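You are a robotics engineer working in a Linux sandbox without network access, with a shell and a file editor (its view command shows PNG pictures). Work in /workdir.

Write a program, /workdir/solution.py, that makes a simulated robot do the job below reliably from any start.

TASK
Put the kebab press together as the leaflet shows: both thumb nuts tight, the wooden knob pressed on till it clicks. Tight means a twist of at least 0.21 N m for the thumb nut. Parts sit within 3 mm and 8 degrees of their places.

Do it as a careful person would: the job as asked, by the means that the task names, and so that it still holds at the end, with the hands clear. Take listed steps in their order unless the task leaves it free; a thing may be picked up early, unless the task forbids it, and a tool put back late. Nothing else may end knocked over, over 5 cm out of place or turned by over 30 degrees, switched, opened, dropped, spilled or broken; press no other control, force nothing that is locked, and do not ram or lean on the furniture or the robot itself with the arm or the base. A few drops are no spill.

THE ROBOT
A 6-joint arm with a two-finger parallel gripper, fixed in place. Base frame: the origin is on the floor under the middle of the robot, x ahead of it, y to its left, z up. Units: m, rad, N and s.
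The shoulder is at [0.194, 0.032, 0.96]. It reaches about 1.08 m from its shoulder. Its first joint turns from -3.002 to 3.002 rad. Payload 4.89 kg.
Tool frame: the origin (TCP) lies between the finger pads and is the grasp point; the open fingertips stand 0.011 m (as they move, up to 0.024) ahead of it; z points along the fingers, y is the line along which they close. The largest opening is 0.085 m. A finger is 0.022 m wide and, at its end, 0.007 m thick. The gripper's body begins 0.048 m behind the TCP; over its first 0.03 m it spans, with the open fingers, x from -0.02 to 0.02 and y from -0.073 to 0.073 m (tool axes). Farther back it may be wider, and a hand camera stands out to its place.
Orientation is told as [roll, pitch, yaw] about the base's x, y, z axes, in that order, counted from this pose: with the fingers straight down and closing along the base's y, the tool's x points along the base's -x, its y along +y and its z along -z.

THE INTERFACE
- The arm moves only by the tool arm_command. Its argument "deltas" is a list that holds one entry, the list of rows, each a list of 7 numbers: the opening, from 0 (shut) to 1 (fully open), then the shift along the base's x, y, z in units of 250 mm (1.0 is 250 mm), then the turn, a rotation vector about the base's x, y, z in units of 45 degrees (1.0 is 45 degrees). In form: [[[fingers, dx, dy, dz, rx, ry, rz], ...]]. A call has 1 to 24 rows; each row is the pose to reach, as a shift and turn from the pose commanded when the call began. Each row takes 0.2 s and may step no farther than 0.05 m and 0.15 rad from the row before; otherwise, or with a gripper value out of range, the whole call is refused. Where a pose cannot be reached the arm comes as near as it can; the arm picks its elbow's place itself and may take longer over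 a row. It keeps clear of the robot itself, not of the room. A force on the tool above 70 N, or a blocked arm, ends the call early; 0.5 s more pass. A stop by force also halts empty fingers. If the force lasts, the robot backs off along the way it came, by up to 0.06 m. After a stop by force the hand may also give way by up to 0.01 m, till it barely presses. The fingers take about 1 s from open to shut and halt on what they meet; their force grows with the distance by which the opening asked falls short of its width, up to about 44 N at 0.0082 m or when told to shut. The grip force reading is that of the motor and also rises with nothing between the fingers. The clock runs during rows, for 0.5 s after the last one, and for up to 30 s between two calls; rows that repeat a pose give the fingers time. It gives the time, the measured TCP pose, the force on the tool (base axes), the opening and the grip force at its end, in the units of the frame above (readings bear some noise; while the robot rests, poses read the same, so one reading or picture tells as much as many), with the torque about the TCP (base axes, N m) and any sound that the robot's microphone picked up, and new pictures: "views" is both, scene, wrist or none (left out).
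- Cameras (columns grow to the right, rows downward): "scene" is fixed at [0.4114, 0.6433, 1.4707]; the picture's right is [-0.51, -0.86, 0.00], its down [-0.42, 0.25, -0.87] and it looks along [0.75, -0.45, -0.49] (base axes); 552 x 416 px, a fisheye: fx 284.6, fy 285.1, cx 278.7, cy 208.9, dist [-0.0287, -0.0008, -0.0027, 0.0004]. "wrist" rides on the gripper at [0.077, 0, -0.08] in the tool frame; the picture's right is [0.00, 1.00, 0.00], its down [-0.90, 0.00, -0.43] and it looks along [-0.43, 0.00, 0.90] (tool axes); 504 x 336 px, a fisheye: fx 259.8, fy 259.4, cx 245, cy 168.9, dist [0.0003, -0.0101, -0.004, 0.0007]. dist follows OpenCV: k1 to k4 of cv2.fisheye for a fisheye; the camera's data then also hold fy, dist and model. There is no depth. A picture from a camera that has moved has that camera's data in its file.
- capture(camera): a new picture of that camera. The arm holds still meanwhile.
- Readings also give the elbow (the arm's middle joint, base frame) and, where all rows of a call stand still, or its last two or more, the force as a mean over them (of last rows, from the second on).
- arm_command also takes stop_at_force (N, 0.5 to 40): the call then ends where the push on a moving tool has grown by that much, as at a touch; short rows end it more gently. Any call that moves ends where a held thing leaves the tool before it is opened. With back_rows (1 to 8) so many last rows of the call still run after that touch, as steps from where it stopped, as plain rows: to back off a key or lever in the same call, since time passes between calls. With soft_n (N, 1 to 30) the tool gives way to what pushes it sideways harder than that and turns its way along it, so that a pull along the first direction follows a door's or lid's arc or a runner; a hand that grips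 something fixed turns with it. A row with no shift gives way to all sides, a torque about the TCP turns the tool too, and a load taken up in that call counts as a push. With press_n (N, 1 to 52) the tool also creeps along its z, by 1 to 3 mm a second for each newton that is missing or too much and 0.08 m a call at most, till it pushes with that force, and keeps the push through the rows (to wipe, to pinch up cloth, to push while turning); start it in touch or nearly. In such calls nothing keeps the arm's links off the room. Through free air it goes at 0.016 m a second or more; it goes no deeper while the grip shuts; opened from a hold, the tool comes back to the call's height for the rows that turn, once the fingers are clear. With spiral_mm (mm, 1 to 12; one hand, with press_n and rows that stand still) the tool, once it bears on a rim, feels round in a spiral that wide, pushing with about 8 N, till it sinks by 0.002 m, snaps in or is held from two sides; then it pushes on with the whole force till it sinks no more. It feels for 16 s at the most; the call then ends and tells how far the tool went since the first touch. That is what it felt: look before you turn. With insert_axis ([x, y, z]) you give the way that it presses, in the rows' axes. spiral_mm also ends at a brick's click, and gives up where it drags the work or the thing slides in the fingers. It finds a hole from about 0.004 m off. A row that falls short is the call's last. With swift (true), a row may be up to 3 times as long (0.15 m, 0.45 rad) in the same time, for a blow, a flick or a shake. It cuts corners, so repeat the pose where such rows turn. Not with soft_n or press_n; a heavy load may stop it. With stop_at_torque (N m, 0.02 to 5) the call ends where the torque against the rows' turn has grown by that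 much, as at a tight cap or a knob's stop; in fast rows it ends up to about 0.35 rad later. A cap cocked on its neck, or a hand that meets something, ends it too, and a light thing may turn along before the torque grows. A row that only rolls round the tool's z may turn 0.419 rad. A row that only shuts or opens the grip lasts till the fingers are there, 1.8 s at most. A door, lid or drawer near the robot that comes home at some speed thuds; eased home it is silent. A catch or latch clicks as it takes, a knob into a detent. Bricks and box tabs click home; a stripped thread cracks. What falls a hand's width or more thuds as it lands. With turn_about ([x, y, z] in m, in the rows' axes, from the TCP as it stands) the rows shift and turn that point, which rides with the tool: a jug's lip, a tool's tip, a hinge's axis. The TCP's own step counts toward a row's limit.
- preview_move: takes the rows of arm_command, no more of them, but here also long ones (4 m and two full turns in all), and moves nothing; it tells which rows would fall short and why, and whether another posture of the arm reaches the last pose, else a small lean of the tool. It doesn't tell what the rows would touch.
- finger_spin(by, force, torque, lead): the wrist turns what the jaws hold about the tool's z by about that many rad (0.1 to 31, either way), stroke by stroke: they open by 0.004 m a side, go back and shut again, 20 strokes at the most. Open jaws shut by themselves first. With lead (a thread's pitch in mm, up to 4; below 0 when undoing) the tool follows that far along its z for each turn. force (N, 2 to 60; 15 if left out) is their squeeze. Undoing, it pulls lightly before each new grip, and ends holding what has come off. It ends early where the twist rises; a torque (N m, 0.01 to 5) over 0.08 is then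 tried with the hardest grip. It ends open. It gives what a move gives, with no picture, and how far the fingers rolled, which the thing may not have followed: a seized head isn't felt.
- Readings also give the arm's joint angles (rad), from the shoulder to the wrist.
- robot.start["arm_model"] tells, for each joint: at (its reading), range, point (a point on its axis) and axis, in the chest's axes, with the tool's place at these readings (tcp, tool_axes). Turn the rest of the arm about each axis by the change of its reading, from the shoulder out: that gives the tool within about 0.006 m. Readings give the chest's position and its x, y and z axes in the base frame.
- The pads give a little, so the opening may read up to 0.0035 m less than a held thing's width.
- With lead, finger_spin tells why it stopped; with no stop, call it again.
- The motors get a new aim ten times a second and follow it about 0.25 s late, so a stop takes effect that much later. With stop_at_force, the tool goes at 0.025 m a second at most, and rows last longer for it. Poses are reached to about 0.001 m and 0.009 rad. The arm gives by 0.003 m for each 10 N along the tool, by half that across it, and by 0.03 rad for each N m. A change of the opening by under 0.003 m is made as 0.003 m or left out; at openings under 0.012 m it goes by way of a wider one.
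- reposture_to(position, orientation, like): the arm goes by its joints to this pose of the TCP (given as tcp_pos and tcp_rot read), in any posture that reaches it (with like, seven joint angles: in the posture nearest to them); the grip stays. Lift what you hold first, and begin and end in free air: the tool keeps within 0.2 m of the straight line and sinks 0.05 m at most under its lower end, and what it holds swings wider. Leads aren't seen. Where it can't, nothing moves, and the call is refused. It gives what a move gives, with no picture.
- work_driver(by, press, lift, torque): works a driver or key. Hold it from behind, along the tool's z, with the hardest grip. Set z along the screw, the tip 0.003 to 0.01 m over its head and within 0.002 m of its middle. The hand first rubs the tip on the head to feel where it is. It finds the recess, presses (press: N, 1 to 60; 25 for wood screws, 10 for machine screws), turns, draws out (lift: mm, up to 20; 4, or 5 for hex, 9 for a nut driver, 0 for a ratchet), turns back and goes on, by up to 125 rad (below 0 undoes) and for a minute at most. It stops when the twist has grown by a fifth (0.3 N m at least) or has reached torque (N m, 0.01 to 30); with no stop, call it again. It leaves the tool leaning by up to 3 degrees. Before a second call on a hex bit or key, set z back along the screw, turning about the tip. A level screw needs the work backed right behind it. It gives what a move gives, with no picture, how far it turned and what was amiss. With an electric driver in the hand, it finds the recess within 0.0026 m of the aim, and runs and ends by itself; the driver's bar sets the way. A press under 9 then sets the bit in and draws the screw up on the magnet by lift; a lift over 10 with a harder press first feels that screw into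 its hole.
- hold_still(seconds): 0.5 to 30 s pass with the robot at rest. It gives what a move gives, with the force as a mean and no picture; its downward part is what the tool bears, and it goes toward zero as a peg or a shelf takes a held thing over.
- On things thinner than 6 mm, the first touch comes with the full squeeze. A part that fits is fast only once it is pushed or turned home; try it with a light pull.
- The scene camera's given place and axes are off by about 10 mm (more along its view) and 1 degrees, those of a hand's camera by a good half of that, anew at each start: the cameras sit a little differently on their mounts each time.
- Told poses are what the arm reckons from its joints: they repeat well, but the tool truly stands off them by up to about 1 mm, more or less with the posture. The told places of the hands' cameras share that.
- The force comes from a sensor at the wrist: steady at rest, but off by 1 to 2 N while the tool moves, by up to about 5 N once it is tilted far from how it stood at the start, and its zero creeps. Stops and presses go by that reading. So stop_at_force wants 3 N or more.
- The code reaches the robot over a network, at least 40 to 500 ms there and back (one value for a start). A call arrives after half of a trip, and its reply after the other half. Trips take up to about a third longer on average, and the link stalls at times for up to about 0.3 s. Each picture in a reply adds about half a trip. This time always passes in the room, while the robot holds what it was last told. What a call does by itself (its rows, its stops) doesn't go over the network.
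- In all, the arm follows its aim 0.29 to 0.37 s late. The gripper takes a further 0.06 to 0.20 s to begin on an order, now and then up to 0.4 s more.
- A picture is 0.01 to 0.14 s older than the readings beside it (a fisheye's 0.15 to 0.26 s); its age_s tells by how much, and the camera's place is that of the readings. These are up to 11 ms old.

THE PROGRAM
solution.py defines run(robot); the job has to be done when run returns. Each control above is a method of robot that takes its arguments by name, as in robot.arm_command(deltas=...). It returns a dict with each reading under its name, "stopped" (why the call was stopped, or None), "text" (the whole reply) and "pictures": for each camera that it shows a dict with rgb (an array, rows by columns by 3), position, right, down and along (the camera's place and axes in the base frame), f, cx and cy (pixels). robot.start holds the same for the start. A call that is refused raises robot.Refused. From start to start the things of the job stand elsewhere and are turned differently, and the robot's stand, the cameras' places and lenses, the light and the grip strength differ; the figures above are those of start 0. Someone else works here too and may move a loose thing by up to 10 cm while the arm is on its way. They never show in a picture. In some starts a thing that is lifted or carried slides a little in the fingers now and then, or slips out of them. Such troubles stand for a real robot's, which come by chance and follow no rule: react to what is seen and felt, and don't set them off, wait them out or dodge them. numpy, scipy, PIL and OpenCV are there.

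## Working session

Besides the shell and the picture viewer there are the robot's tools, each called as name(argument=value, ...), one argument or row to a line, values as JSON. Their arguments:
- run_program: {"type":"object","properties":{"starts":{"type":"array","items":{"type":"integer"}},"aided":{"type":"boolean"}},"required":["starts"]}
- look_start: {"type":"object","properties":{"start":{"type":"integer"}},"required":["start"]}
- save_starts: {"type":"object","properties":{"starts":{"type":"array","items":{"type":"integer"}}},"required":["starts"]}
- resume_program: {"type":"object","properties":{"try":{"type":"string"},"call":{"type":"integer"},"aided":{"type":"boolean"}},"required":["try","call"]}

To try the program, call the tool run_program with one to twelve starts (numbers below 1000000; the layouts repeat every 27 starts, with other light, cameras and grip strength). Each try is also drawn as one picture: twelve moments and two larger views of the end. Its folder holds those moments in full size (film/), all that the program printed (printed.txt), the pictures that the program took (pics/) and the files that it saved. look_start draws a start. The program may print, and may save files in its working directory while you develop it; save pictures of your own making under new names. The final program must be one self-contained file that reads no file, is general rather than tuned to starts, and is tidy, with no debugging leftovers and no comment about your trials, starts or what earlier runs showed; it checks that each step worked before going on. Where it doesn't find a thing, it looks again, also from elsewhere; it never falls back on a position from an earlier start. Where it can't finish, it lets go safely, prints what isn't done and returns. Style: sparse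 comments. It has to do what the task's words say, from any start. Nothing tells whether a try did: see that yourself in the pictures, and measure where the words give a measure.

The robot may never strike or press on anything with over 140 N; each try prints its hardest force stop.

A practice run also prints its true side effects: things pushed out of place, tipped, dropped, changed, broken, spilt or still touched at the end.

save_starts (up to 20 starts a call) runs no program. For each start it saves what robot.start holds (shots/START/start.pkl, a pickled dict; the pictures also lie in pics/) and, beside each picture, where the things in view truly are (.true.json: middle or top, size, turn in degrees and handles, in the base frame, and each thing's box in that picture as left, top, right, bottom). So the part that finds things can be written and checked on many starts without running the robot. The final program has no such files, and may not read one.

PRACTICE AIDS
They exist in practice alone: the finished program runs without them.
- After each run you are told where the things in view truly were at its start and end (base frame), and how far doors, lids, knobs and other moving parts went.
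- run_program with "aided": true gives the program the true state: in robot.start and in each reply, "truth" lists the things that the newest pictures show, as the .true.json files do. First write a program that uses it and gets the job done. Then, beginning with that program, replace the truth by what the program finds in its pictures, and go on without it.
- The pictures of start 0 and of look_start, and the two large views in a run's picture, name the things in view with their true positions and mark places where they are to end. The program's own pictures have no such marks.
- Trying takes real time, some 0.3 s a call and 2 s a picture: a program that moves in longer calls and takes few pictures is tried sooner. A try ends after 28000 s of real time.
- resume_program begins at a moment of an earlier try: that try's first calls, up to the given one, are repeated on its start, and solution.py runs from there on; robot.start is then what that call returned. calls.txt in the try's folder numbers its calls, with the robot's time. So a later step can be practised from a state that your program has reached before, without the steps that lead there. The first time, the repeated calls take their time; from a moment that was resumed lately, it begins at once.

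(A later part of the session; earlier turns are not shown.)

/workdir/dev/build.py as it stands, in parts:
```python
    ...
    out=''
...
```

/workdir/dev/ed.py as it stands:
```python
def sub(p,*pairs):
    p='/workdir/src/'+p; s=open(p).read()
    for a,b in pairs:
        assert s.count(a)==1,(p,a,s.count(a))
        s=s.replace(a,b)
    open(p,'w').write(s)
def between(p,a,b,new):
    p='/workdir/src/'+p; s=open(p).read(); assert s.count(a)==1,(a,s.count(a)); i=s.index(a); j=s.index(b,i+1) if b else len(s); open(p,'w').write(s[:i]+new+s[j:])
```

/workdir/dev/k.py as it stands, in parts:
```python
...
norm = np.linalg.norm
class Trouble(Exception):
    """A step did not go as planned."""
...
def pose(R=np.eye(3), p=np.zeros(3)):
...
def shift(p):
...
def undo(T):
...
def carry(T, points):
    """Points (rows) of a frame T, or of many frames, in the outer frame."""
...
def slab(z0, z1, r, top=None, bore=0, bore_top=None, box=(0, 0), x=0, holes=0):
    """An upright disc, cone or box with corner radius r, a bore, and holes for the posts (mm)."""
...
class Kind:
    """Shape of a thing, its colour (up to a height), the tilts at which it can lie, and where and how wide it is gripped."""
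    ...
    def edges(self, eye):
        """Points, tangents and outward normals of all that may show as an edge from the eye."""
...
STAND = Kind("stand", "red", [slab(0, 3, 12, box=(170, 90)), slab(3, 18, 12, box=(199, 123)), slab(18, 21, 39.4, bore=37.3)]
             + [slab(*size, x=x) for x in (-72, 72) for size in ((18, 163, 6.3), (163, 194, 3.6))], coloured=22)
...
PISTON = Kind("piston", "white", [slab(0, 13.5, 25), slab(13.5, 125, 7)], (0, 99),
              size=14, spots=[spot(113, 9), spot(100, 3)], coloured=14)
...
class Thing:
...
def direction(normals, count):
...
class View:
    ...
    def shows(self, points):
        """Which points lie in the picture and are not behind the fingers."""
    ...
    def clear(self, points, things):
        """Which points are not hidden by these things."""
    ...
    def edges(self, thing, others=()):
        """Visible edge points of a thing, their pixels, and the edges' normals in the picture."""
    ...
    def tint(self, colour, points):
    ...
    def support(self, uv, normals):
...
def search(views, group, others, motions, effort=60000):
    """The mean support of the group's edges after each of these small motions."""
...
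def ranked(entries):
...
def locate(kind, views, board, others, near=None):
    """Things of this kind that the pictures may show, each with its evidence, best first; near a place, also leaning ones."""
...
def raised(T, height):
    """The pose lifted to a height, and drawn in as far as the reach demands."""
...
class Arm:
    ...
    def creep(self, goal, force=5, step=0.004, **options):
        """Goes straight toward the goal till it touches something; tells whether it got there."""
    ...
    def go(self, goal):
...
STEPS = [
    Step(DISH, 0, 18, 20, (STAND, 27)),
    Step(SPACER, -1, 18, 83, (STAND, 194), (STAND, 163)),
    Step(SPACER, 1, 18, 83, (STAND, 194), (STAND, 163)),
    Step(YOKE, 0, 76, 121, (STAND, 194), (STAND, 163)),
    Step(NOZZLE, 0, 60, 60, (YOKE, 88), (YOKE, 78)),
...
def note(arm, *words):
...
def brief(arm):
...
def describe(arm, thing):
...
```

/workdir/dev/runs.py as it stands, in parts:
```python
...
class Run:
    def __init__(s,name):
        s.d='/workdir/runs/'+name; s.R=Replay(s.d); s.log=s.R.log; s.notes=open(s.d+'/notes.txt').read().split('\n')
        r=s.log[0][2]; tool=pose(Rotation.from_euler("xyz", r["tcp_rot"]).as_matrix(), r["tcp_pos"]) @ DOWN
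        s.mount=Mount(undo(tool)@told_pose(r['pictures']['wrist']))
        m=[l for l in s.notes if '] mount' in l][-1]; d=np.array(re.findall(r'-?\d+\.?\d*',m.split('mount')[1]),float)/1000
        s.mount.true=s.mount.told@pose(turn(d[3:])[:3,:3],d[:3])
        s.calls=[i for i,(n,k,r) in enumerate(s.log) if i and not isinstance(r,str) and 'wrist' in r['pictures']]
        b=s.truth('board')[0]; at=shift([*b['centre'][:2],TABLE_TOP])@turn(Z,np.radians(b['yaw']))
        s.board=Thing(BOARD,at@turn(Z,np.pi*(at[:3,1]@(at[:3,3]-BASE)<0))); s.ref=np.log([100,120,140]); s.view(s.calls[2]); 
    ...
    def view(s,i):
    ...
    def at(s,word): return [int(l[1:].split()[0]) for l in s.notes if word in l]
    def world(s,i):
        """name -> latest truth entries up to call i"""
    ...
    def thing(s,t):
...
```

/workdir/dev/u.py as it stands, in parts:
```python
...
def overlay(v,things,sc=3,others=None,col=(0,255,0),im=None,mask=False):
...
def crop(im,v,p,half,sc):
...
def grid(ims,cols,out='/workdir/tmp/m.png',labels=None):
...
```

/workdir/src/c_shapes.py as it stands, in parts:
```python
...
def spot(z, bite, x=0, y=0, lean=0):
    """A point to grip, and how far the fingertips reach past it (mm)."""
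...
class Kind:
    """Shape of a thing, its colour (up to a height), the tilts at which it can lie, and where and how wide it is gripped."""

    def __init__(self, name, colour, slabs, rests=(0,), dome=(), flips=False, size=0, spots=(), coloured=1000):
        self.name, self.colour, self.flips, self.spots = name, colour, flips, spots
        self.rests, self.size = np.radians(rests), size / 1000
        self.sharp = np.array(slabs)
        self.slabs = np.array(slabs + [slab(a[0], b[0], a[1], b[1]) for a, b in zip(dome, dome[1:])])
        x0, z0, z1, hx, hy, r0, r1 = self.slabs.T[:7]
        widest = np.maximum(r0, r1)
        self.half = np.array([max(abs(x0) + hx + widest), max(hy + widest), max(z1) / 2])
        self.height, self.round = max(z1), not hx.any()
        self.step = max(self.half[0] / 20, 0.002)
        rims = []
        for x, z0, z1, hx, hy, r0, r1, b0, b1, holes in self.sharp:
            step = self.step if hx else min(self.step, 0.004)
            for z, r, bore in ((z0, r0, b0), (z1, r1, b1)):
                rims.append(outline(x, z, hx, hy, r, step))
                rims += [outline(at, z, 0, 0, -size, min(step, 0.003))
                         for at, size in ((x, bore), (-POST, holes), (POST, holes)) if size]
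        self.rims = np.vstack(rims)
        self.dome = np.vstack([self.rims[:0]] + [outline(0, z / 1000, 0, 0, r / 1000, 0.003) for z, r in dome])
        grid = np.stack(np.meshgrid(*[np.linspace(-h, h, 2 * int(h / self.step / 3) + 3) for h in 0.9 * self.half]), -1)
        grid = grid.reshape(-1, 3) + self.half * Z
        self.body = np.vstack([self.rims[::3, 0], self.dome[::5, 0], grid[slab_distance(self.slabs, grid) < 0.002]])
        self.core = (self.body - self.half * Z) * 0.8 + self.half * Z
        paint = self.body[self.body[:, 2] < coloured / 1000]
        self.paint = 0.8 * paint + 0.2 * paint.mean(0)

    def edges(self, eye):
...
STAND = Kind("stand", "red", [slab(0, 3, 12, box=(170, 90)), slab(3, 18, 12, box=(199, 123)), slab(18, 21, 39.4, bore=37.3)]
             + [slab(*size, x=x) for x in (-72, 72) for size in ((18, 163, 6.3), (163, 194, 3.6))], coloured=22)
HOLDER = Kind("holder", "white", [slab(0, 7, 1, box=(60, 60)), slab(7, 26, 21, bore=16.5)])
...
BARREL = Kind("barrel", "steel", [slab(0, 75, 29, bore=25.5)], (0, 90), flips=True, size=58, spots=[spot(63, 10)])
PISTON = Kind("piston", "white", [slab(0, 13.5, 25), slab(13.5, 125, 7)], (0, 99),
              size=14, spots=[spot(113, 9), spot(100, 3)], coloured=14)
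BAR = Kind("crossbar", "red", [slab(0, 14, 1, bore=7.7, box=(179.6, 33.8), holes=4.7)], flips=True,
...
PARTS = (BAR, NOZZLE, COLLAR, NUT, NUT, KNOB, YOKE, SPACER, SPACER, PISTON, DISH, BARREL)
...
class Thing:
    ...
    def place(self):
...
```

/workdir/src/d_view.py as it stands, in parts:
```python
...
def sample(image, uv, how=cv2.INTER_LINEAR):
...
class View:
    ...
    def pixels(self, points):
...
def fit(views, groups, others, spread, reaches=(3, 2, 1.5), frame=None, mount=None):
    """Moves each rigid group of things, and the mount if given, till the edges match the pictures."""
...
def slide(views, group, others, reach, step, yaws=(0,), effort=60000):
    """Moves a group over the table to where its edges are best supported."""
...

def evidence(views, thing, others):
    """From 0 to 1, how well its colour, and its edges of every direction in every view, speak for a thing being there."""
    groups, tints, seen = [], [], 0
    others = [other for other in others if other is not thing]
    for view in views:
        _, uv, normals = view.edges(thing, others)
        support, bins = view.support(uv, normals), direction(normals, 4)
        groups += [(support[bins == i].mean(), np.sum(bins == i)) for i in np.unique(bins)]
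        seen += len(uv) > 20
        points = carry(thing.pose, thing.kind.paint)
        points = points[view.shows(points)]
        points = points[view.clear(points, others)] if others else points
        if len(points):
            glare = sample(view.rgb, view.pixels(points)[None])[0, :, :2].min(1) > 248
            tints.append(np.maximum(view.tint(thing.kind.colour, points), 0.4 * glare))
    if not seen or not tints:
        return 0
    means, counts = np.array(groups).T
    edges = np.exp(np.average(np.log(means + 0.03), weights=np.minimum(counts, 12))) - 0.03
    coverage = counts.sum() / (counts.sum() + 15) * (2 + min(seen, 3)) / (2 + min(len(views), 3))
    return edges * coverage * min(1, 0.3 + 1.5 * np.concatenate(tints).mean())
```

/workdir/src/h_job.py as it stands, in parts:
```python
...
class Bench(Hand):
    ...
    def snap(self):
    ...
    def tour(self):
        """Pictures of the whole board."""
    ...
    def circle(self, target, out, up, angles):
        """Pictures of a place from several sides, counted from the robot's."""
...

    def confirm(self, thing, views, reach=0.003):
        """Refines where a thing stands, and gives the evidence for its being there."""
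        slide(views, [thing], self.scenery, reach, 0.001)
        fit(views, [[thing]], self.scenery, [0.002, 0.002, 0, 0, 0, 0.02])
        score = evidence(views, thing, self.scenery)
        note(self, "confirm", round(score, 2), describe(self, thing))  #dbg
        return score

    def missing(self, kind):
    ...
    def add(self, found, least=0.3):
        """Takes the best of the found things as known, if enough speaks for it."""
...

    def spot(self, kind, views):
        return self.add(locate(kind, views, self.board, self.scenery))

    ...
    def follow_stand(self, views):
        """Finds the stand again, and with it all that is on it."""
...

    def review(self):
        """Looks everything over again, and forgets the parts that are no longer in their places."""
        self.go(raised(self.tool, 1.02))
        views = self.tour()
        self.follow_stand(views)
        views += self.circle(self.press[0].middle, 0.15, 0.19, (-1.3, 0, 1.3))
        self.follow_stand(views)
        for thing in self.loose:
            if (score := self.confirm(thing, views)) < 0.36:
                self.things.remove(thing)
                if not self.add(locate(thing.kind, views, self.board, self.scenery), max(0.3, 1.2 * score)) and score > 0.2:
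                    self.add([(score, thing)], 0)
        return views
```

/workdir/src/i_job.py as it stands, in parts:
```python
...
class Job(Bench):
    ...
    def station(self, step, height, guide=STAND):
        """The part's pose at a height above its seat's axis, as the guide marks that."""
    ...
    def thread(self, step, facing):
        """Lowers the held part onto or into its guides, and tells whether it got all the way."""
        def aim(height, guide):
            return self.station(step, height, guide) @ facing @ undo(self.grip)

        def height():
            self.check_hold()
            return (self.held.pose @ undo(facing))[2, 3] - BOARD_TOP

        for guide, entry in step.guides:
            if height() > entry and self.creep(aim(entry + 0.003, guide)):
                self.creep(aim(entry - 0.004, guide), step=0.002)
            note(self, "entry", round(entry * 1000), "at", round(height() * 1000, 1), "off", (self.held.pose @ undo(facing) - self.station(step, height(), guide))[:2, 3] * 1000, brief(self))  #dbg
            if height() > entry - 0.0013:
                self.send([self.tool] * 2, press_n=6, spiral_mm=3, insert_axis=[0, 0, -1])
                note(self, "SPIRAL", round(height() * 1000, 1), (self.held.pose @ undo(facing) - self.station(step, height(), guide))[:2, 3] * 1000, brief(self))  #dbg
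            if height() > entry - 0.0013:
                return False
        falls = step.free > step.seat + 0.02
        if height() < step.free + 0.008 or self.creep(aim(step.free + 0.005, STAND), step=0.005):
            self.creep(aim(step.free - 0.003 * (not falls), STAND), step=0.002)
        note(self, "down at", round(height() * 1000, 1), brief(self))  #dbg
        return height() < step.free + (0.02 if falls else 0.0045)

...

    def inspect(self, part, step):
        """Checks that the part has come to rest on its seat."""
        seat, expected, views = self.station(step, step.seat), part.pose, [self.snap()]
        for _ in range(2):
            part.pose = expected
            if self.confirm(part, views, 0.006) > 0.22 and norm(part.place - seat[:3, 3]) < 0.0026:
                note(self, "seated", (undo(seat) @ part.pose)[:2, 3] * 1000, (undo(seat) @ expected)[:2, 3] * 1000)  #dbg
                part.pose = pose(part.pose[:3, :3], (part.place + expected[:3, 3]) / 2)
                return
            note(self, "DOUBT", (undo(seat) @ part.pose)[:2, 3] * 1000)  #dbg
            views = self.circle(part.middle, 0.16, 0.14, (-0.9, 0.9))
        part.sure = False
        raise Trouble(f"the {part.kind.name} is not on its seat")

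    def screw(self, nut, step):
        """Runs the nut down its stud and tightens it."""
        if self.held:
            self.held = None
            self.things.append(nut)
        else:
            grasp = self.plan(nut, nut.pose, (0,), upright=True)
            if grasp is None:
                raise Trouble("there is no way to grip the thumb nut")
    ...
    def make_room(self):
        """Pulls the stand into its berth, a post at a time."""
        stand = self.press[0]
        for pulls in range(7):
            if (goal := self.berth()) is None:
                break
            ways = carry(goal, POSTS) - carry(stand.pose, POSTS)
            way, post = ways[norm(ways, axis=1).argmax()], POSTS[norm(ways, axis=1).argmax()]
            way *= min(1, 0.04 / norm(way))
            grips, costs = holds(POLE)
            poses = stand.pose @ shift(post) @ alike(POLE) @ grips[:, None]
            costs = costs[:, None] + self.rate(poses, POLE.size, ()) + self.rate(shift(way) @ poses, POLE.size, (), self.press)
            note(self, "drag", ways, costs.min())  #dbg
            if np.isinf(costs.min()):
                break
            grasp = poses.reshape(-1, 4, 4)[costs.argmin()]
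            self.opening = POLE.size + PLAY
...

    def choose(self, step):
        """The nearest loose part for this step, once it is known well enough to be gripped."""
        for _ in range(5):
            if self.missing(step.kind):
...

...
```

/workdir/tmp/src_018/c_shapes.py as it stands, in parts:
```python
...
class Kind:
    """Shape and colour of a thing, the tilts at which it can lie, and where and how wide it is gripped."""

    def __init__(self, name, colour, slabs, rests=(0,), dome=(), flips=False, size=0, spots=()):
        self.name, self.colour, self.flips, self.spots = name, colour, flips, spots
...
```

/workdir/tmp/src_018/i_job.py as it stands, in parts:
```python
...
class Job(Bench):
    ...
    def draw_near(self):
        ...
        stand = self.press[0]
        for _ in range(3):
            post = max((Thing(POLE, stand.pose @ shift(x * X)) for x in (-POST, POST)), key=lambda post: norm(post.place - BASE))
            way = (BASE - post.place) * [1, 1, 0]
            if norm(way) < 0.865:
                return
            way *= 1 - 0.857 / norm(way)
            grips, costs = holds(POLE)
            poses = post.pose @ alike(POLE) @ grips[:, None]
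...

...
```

```bash
cd /workdir/dev && export OMP_NUM_THREADS=1 OPENBLAS_NUM_THREADS=1 && cat > t25.py <<'E'
from runs import *
ims=[]
for name,c in (('026_start9',193),('026_start12',259),('026_start26',245),('026_start26',229)):
    r=Run(name)
    l=[l for l in r.notes if l.startswith('[%d '%c) and 'confirm' in l][0]
    W=[t for t in map(r.thing,r.world(c)) if t]
    k=[k for k in KINDS.values() if k.name in l][0]; p=np.array(re.findall(r'-?\d+\.?\d*',l.split(k.name)[1])[:3],float)
    st=[t for t in W if t.kind is STAND][0]
    W=[t for t in W if not(t.kind is k and norm(t.middle-p)<0.02)]
    th=Thing(k,pose(st.pose[:3,:3],p-k.height/2*Z)); v=r.view(c)
    _,uv,n=v.edges(th,W); s=v.support(uv,n); b=direction(n,4)
    P=carry(th.pose,k.paint); P=P[v.shows(P)]; P=P[v.clear(P,W)]
    print([(i,round(float(s[b==i].mean()),2),int((b==i).sum())) for i in np.unique(b)],len(P),len(P) and v.tint(k.colour,P).mean())
    ims+=[crop(overlay(v,[],3),v,p+.02*Z,80,3),crop(overlay(v,[th],3,W),v,p+.02*Z,80,3)]
grid(ims,4)
E
python3 t25.py
```

```text
[(np.int64(0), 0.43, 127), (np.int64(1), 0.23, 13), (np.int64(2), 0.36, 14), (np.int64(3), 0.31, 14)] 122 0.1067229
[(np.int64(0), 0.41, 132), (np.int64(1), 0.39, 23), (np.int64(2), 0.33, 15), (np.int64(3), 0.33, 11)] 160 0.045201108
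[(np.int64(0), 0.44, 124), (np.int64(1), 0.19, 12), (np.int64(2), 0.32, 15), (np.int64(3), 0.37, 12)] 120 0.095571294
[(np.int64(0), 0.5, 85), (np.int64(1), 0.42, 97), (np.int64(2), 0.49, 67), (np.int64(3), 0.47, 60)] 551 0.21932563
```

View /workdir/tmp/m.png

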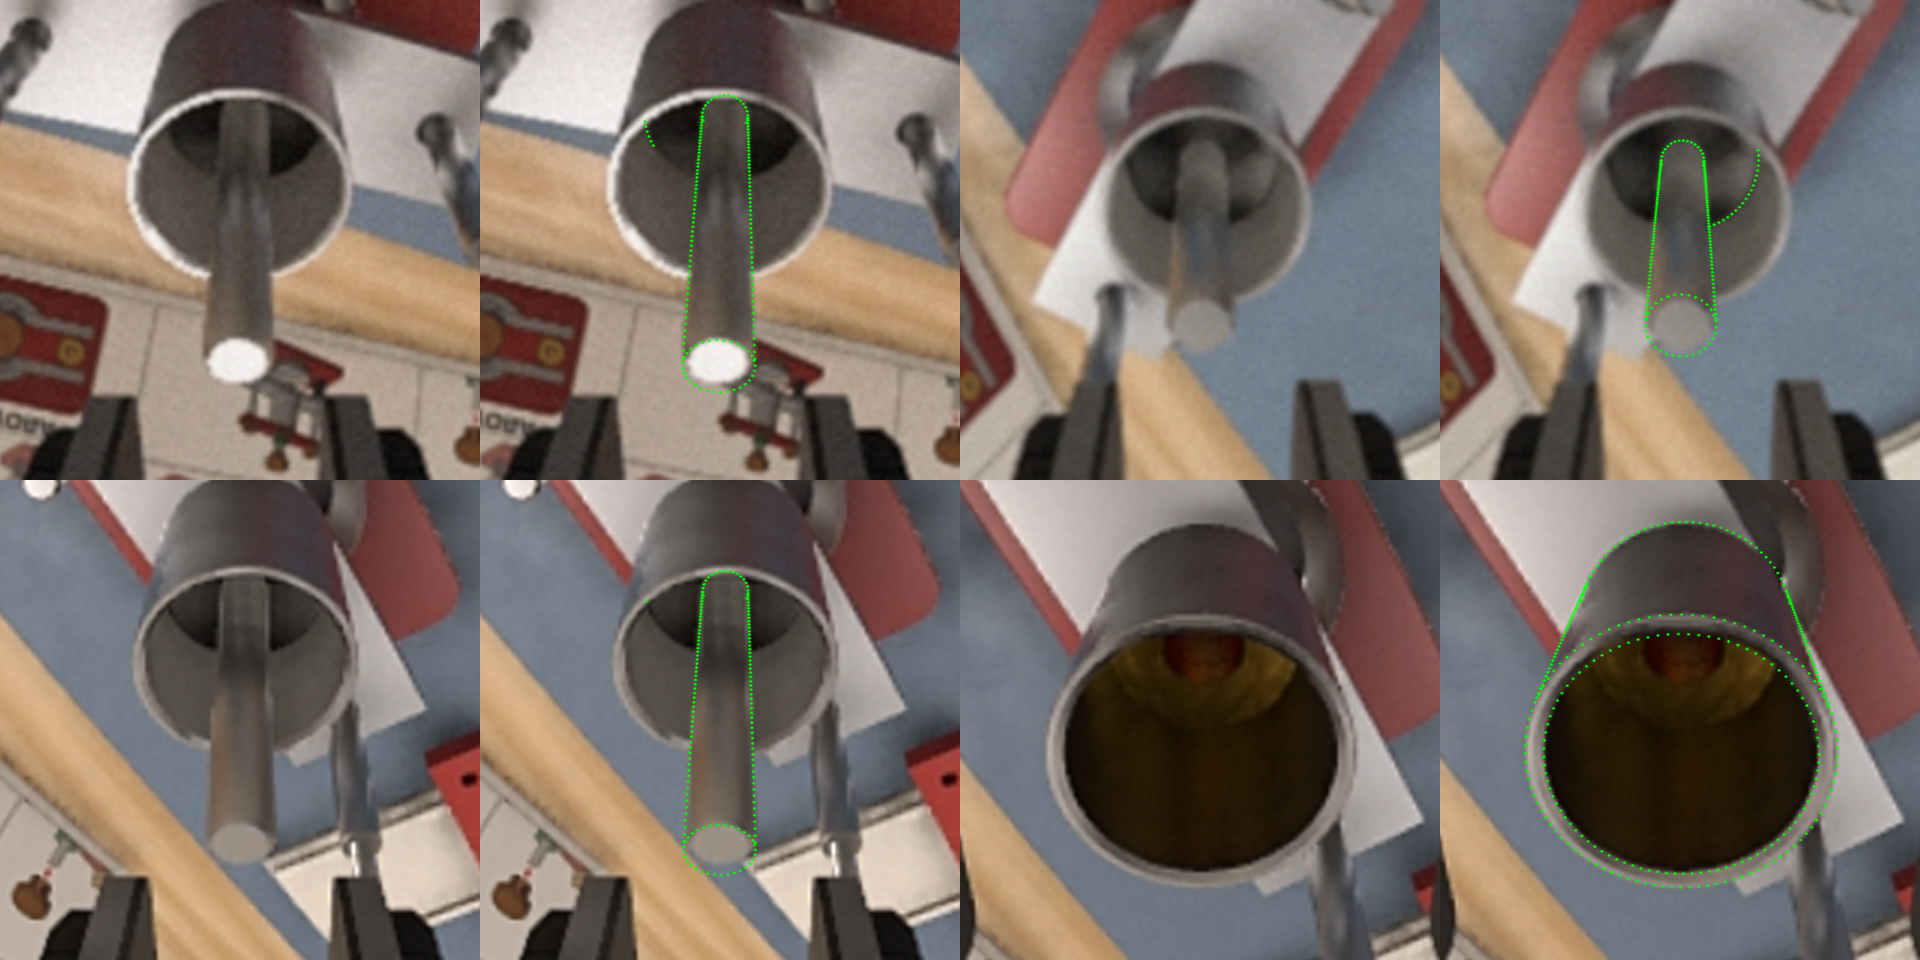

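```bash
cd /workdir/dev && export OMP_NUM_THREADS=1 OPENBLAS_NUM_THREADS=1 && cat > e.py <<'E'
from ed import *
sub('c_shapes.py',
('''    """Shape of a thing, its colour (up to a height), the tilts at which it can lie, and where and how wide it is gripped."""

    def __init__(self, name, colour, slabs, rests=(0,), dome=(), flips=False, size=0, spots=(), coloured=1000):''',
'''    """Shape and colour of a thing, the tilts at which it can lie, and where and how wide it is gripped."""

    def __init__(self, name, colour, slabs, rests=(0,), dome=(), flips=False, size=0, spots=()):'''),
('''        paint = self.body[self.body[:, 2] < coloured / 1000]
        self.paint = 0.8 * paint + 0.2 * paint.mean(0)
''',''),
(", coloured=22)",")"),(", coloured=14)",")"))
between('d_view.py','def evidence(',None,'''def edge_evidence(views, thing, others):
    """From 0 to 1, how well its edges, of every direction and in every view, speak for a thing being there."""
    groups, seen = [], 0
    for view in views:
        _, uv, normals = view.edges(thing, others)
        support, bins = view.support(uv, normals), direction(normals, 4)
        groups += [(support[bins == i].mean(), np.sum(bins == i)) for i in np.unique(bins)]
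        seen += len(uv) > 20
    if not seen:
        return 0
    means, counts = np.array(groups).T
    coverage = counts.sum() / (counts.sum() + 15) * (2 + min(seen, 3)) / (2 + min(len(views), 3))
    return coverage * (np.exp(np.average(np.log(means + 0.03), weights=np.minimum(counts, 12))) - 0.03)


def evidence(views, thing, others):
    """The same for its edges and colour together."""
    tints, others = [], [other for other in others if other is not thing]
    for view in views:
        points = carry(thing.pose, thing.kind.core)
        points = points[view.shows(points)]
        points = points[view.clear(points, others)] if others else points
        if len(points):
            glare = sample(view.rgb, view.pixels(points)[None])[0, :, :2].min(1) > 248
            tints.append(np.maximum(view.tint(thing.kind.colour, points), 0.4 * glare))
    return edge_evidence(views, thing, others) * min(1, 0.3 + 1.5 * np.concatenate(tints).mean()) if tints else 0
''')
E
python3 e.py && cat > t24.py <<'E'
"""seat evidence, with the part there (picture after letting go) and not there (the next part, in the same picture)"""
from runs import *
from collections import defaultdict
R=defaultdict(list)
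def conf(th,vs,W,reach=.006):
    home=th.place.copy(); slide(vs,[th],W,reach,.001); fit(vs,[[th]],W,[.002,.002,0,0,0,.02])
    return round(float(edge_evidence(vs,th,W)),2),round(float(evidence(vs,th,W)),2),round(float(norm(th.place-home))*1000,1)
for name in sys.argv[1:]:
    r=Run(name); calls=sorted(set(r.at('seated')+r.at('DOUBT')))
    for c in calls:
        l=[l for l in r.notes if l.startswith('[%d '%c) and 'confirm' in l]
        if not l: continue
        l=l[0]; W=[t for t in map(r.thing,r.world(c)) if t]
        k=[k for k in KINDS.values() if k.name in l][0]; p=np.array(re.findall(r'-?\d+\.?\d*',l.split(k.name)[1])[:3],float)
        st=[t for t in W if t.kind is STAND][0]
        W=[t for t in W if not(t.kind is k and norm(t.middle-p)<0.02)]
        th=Thing(k,pose(st.pose[:3,:3],p-k.height/2*Z)); v=r.view(max(i for i in r.calls if i<=c))
        R[k.name,'+'].append(conf(th,[v],W)); W.append(th)
        i=[i for i,s in enumerate(STEPS) if s.kind is k][-1]
        if i<11:
            s=STEPS[i+1]; th=Thing(s.kind,st.pose@shift([s.x,0,s.seat]))
            if not any(t.kind is s.kind and norm(t.middle-th.middle)<.02 for t in W): R[s.kind.name,'-'].append(conf(th,[v],W))
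for k in sorted(R):
    a=np.array(R[k]); print(k,len(a),'edge',np.sort(a[:,0])[[0,1,len(a)//2,-2,-1]],'both',np.sort(a[:,1])[[0,1,len(a)//2,-2,-1]])
E
time python3 t24.py $(cd ../runs; ls -d 026_* 017_* 018_*) 2>&1 | tail -30
```

```text
('barrel', '+') 8 edge [0.4  0.4  0.45 0.46 0.46] both [0.26 0.28 0.33 0.34 0.34]
('barrel', '-') 9 edge [0.14 0.16 0.17 0.19 0.2 ] both [0.11 0.13 0.15 0.16 0.19]
('collar', '+') 5 edge [0.44 0.48 0.49 0.5  0.52] both [0.44 0.48 0.49 0.5  0.52]
('collar', '-') 10 edge [0.   0.   0.12 0.16 0.18] both [0.   0.   0.04 0.05 0.05]
('crossbar', '+') 5 edge [0.38 0.42 0.43 0.43 0.45] both [0.38 0.42 0.43 0.43 0.45]
('crossbar', '-') 13 edge [0.06 0.07 0.13 0.17 0.2 ] both [0.02 0.02 0.05 0.08 0.09]
('dish', '+') 14 edge [0.29 0.35 0.41 0.45 0.46] both [0.29 0.35 0.41 0.45 0.46]
('knob', '+') 5 edge [0.34 0.37 0.44 0.44 0.46] both [0.34 0.37 0.44 0.44 0.46]
('knob', '-') 5 edge [0.08 0.09 0.09 0.12 0.15] both [0.03 0.03 0.03 0.04 0.05]
('nozzle', '+') 9 edge [0.43 0.52 0.54 0.55 0.6 ] both [0.43 0.52 0.54 0.55 0.6 ]
('nozzle', '-') 10 edge [0.12 0.12 0.14 0.15 0.15] both [0.04 0.04 0.04 0.05 0.06]
('piston', '+') 13 edge [0.16 0.2  0.31 0.38 0.41] both [0.13 0.14 0.19 0.26 0.3 ]
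('piston', '-') 8 edge [0.08 0.1  0.13 0.19 0.19] both [0.03 0.03 0.04 0.06 0.17]
('spacer', '+') 30 edge [0.34 0.37 0.4  0.48 0.51] both [0.25 0.26 0.4  0.48 0.51]
('spacer', '-') 14 edge [0.06 0.08 0.14 0.18 0.19] both [0.02 0.02 0.05 0.08 0.09]
('thumb nut', '+') 10 edge [0.32 0.33 0.36 0.39 0.43] both [0.28 0.29 0.36 0.39 0.43]
('thumb nut', '-') 5 edge [0.11 0.14 0.15 0.15 0.16] both [0.03 0.04 0.05 0.05 0.05]
('yoke', '+') 10 edge [0.51 0.52 0.56 0.58 0.58] both [0.51 0.52 0.56 0.58 0.58]
('yoke', '-') 30 edge [0.07 0.09 0.14 0.21 0.21] both [0.06 0.07 0.12 0.18 0.2 ]
real	0m17.505s
user	0m17.042s
sys	0m0.436s
```

```bash
cd /workdir/dev && export OMP_NUM_THREADS=1 OPENBLAS_NUM_THREADS=1 && cat > t26.py <<'E'
from runs import *
data=[]
for name in sys.argv[1:]:
    r=Run(name)
    for l in r.notes:
        if 'confirm' in l and 'piston' in l:
            c=int(l[1:].split()[0]); W=[t for t in map(r.thing,r.world(c)) if t]
            p=np.array(re.findall(r'-?\d+\.?\d*',l.split('piston')[1])[:3],float); tr=[t for t in W if t.kind is PISTON][0]
            if norm(tr.middle-p)>.01 or tr.pose[2,2]<.999: continue
            st=[t for t in W if t.kind is STAND][0]
            data.append((name,c,r.view(max(i for i in r.calls if i<=c)),[t for t in W if t is not tr],p,tr.middle))
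print(len(data),sum(d[4][2]>.9 for d in data))
def test(label,slabs,dome=()):
    k=Kind('piston','white',slabs,dome=dome); out=[]
    for name,c,v,W,p,tm in data:
        th=Thing(k,shift(p-.0625*Z)); slide([v],[th],W,.004,.001); fit([v],[[th]],W,[.002,.002,0,0,0,.02])
        out.append((p[2]>.9,edge_evidence([v],th,W)))
    a=np.array(out,float); s=a[:,0]>0
    print(label,'seated',np.sort(a[s,1])[[0,1,2,s.sum()//2]].round(2),a[s,1].mean().round(3),'loose',a[~s,1].mean().round(3),flush=True)
D=slab(0,13.5,25)
test('A',[D,slab(13.5,125,7)])
for r0,r1,top in ((7,6,125),(6.7,6.2,125),(6.5,6.5,125),(7,6.5,125),(7,6,124),(6.7,5.8,125),(7,5.6,125)): test((r0,r1,top),[D,slab(13.5,top,r0,r1)])
for z,r in ((120,5.7),(122,5.7),(123.5,5.7),(117,5.7),(113,5.7),(120,5.3),(120,6.1)): test(('two',z,r),[D,slab(13.5,z,7),slab(z,125,7,r)])
for z in (12,13,14): test(('disc',z),[slab(0,z,25),slab(z,125,7,6)])
for r in (24,24.5): test(('discr',r),[slab(0,13.5,r),slab(13.5,125,7,6)])
E
time python3 t26.py $(cd ../runs; ls -d 026_* 017_* 018_*) 2>&1 | tail -30
```

```text
105 25
A seated [0.2  0.2  0.2  0.27] 0.279 loose 0.08
(7, 6, 125) seated [0.25 0.29 0.31 0.34] 0.353 loose 0.086
(6.7, 6.2, 125) seated [0.24 0.29 0.29 0.33] 0.344 loose 0.085
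(6.5, 6.5, 125) seated [0.22 0.28 0.29 0.31] 0.319 loose 0.082
(7, 6.5, 125) seated [0.22 0.27 0.29 0.31] 0.327 loose 0.083
(7, 6, 124) seated [0.25 0.27 0.3  0.34] 0.356 loose 0.085
(6.7, 5.8, 125) seated [0.25 0.28 0.29 0.33] 0.341 loose 0.085
(7, 5.6, 125) seated [0.25 0.29 0.3  0.33] 0.35 loose 0.085
('two', 120, 5.7) seated [0.2  0.21 0.23 0.27] 0.286 loose 0.077
('two', 122, 5.7) seated [0.23 0.24 0.25 0.28] 0.302 loose 0.077
('two', 123.5, 5.7) seated [0.21 0.24 0.24 0.31] 0.307 loose 0.078
('two', 117, 5.7) seated [0.22 0.22 0.24 0.27] 0.288 loose 0.077
('two', 113, 5.7) seated [0.21 0.23 0.23 0.27] 0.288 loose 0.077
('two', 120, 5.3) seated [0.2  0.21 0.24 0.27] 0.284 loose 0.075
('two', 120, 6.1) seated [0.19 0.21 0.23 0.26] 0.277 loose 0.075
('disc', 12) seated [0.25 0.29 0.31 0.34] 0.352 loose 0.083
('disc', 13) seated [0.25 0.29 0.31 0.33] 0.352 loose 0.085
('disc', 14) seated [0.25 0.29 0.3  0.33] 0.352 loose 0.085
('discr', 24) seated [0.18 0.24 0.29 0.33] 0.332 loose 0.075
('discr', 24.5) seated [0.16 0.25 0.29 0.33] 0.337 loose 0.082
real	0m37.243s
user	0m36.484s
sys	0m0.720s
```

```bash
cd /workdir/dev && export OMP_NUM_THREADS=1 OPENBLAS_NUM_THREADS=1 && cat > e.py <<'E'
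from ed import *
sub('c_shapes.py',("slab(13.5, 125, 7)]","slab(13.5, 125, 7, 6)]"))
sub('h_job.py',
('''    def confirm(self, thing, views, reach=0.003):''','''    def confirm(self, thing, views, reach=0.003, test=evidence):'''),
("score = evidence(views, thing, self.scenery)\n        note","score = test(views, thing, self.scenery)\n        note"))
between('h_job.py','    def review(self):',None,'''    def overview(self):
        """New pictures of everything."""
        self.go(raised(self.tool, 1.02))
        views = self.tour()
        self.follow_stand(views)
        views += self.circle(self.press[0].middle, 0.15, 0.19, (-1.3, 0, 1.3))
        self.follow_stand(views)
        return views

    def recheck(self, parts, views):
        """Forgets those of the parts that are no longer in their places, and finds the missing ones anew."""
        for part in parts:
            if (score := self.confirm(part, views)) < 0.36:
                self.things.remove(part)
                if self.missing(part.kind):
                    self.add(ranked([(1.2 * score, part), *locate(part.kind, views, self.board, self.scenery)]), 0.25)
        for kind in PARTS:
            if self.missing(kind):
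                self.spot(kind, views)
''')
between('i_job.py','    def review(self):','    def choose(','''    def review(self):
        """Looks everything over again, and first of all the guide on which the next part is to go."""
        views, step = self.overview(), STEPS[len(self.press) - 1]
        part = Thing(step.kind, self.station(step, step.seat))
        self.things = [thing for thing in self.things if thing in self.press or thing.kind is not step.kind
                       or norm((thing.middle - part.place)[:2]) > 0.02]
        others, lifts = self.loose, shift(np.arange(0, step.guides[0][1] - step.seat, 0.001)[:, None] * Z)
        part.pose = lifts[search(views, [part], self.scenery, lifts).argmax()] @ part.pose
        if self.confirm(part, views, test=edge_evidence) > 0.24:
            self.things.append(part)
        self.recheck(others, views)

''')
between('i_job.py','    def inspect(self, part, step):','    def screw(','''    def inspect(self, part, step):
        """Checks that the part has come to rest on its seat; in doubt, from several sides."""
        seat, expected = self.station(step, step.seat), part.pose
        seated = self.confirm(part, [self.snap()], 0.006, edge_evidence) > 0.3 and norm(part.place - seat[:3, 3]) < 0.0024
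        if not seated:
            note(self, "DOUBT", (undo(seat) @ part.pose)[:2, 3] * 1000)  #dbg
            part.pose = expected
            views = self.circle(part.middle, 0.15, 0.17, (-1.3, 0, 1.3))
            self.confirm(part, views, 0.006)
            free = Thing(part.kind, part.pose)
            others = [thing for thing in self.scenery if thing is not part]
            fit(views, [[free]], others, [0.002] * 3 + [0.03] * 3)
            note(self, "free", round(edge_evidence(views, free, others), 2), (free.middle - seat[:3, 3] - part.kind.height / 2 * Z) * 1000, describe(self, free))  #dbg
            seated = (edge_evidence(views, free, others) > 0.24 and free.pose[2, 2] > 0.996
                      and norm(free.middle - seat[:3, 3] - part.kind.height / 2 * Z) < 0.003)
        if not seated:
            part.sure = False
            raise Trouble(f"the {part.kind.name} is not on its seat")
        note(self, "seated", (undo(seat) @ part.pose)[:2, 3] * 1000, (undo(seat) @ expected)[:2, 3] * 1000)  #dbg
        part.pose = pose(part.pose[:3, :3], (part.place + expected[:3, 3]) / 2)

''')
sub('i_job.py',
('''        if height() < step.free + 0.008 or self.creep(aim(step.free + 0.005, STAND), step=0.005):
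            self.creep(aim(step.free - 0.003 * (not falls), STAND), step=0.002)
''','''        for _ in range(3):
            if height() > step.free + 0.008:
                self.creep(aim(step.free + 0.005, STAND), 12, 0.005)
                note(self, "slid to", round(height() * 1000, 1), brief(self))  #dbg
        if height() < step.free + 0.008:
            self.creep(aim(step.free - 0.003 * (not falls), STAND), step=0.002)
'''),
("for pulls in range(7):","for pulls in range(12):"),
("way *= min(1, 0.04 / norm(way))","way = way * min(1, 0.05 / norm(way))"))
E
python3 e.py && cat > t27.py <<'E'
"""seat hypothesis in review pictures"""
from runs import *
from collections import defaultdict
R=defaultdict(list)
for name in sys.argv[1:]:
    r=Run(name); cs=sorted({int(l[1:].split()[0]) for l in r.notes if 'confirm' in l and ('nozzle [' in l or 'knob [' in l or 'collar [' in l)})
    cs=[c for c in cs if sum(l.startswith('[%d '%c) and 'confirm' in l for l in r.notes)>3][:3]
    for c in cs:
        vs=[r.view(i) for i in [i for i in r.calls if i<=c][-9:]]
        W=[t for t in map(r.thing,r.world(c)) if t]; st=[t for t in W if t.kind is STAND][0]
        slide(vs,[st],W,.003,.001); fit(vs,[[st]],W,[.002,.002,0,0,0,.02]); on=[st]; rest=[t for t in W if t is not st]; stop=False
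        for s in sorted(STEPS,key=lambda s:(STEPS.index([x for x in STEPS if x.kind is s.kind][0]),not any(t.kind is s.kind and norm(t.middle-(st.pose@shift([s.x,0,s.seat+s.kind.height/2]))[:3,3])<.008 for t in W))):
            th=Thing(s.kind,st.pose@shift([s.x,0,s.seat])); real=[t for t in rest if t.kind is s.kind and norm(t.middle-th.middle)<.008]
            L=shift(np.arange(0,s.guides[0][1]-s.seat,.001)[:,None]*Z); k=search(vs,[th],on,L).argmax(); th.pose=L[k]@th.pose
            slide(vs,[th],on,.003,.001); fit(vs,[[th]],on,[.002,.002,0,0,0,.02]); e=round(float(edge_evidence(vs,th,on)),2)
            if not real: R[s.kind.name,'-'].append((e,int(k))); break
            on.append(th); last=(s.kind.name,'+'),(e,int(k))
        if len(on)>1: R[last[0]].append(last[1])
for k in sorted(R): print(k,sorted(R[k]))
E
time python3 t27.py $(cd ../runs; ls -d 026_* 017_* 018_*) 2>&1 | tail -30
```

```text
('barrel', '+') [(0.45, 0)]
('barrel', '-') [(0.14, 7), (0.14, 7), (0.16, 7)]
('crossbar', '+') [(0.35, 2), (0.37, 0), (0.44, 1)]
('crossbar', '-') [(0.09, 10), (0.12, 20), (0.12, 20), (0.13, 17), (0.13, 17)]
('dish', '+') [(0.4, 0), (0.43, 0), (0.44, 0)]
('dish', '-') [(0.15, 0), (0.16, 0), (0.16, 0), (0.16, 0), (0.16, 0), (0.17, 0), (0.17, 0), (0.17, 1), (0.17, 1), (0.2, 0)]
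('nozzle', '+') [(0.53, 0), (0.53, 0), (0.56, 0)]
('nozzle', '-') [(0.09, 8), (0.09, 8), (0.1, 11), (0.12, 9)]
('piston', '+') [(0.28, 0), (0.28, 1), (0.3, 0), (0.31, 0), (0.32, 1)]
('piston', '-') [(0.16, 14)]
('spacer', '+') [(0.37, 0), (0.38, 0), (0.42, 0), (0.44, 0), (0.45, 0), (0.46, 1)]
('spacer', '-') [(0.09, 158), (0.1, 87), (0.1, 140), (0.11, 88), (0.11, 152), (0.12, 175)]
('thumb nut', '-') [(0.1, 17), (0.11, 17), (0.12, 8)]
('yoke', '+') [(0.51, 0), (0.51, 0), (0.51, 0), (0.52, 0)]
('yoke', '-') [(0.12, 3), (0.13, 0), (0.14, 0)]
real	1m43.844s
user	1m43.266s
sys	0m0.524s
```

```bash
cd /workdir/dev && export OMP_NUM_THREADS=1 OPENBLAS_NUM_THREADS=1 && cat > e.py <<'E'
from ed import *
sub('h_job.py',('''                if self.missing(part.kind):
                    self.add(ranked([(1.2 * score, part), *locate(part.kind, views, self.board, self.scenery)]), 0.25)
''','''                if self.missing(part.kind) and not self.spot(part.kind, views, max(0.3, 1.2 * score)):
                    self.add([(score, part)], 0.2)
'''),
('''    def spot(self, kind, views):
        return self.add(locate(kind, views, self.board, self.scenery))''','''    def spot(self, kind, views, least=0.3):
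        return self.add(locate(kind, views, self.board, self.scenery), least)'''))
E
python3 e.py && cd .. && python3 dev/build.py
```

```text
built debug 1701 lines
```

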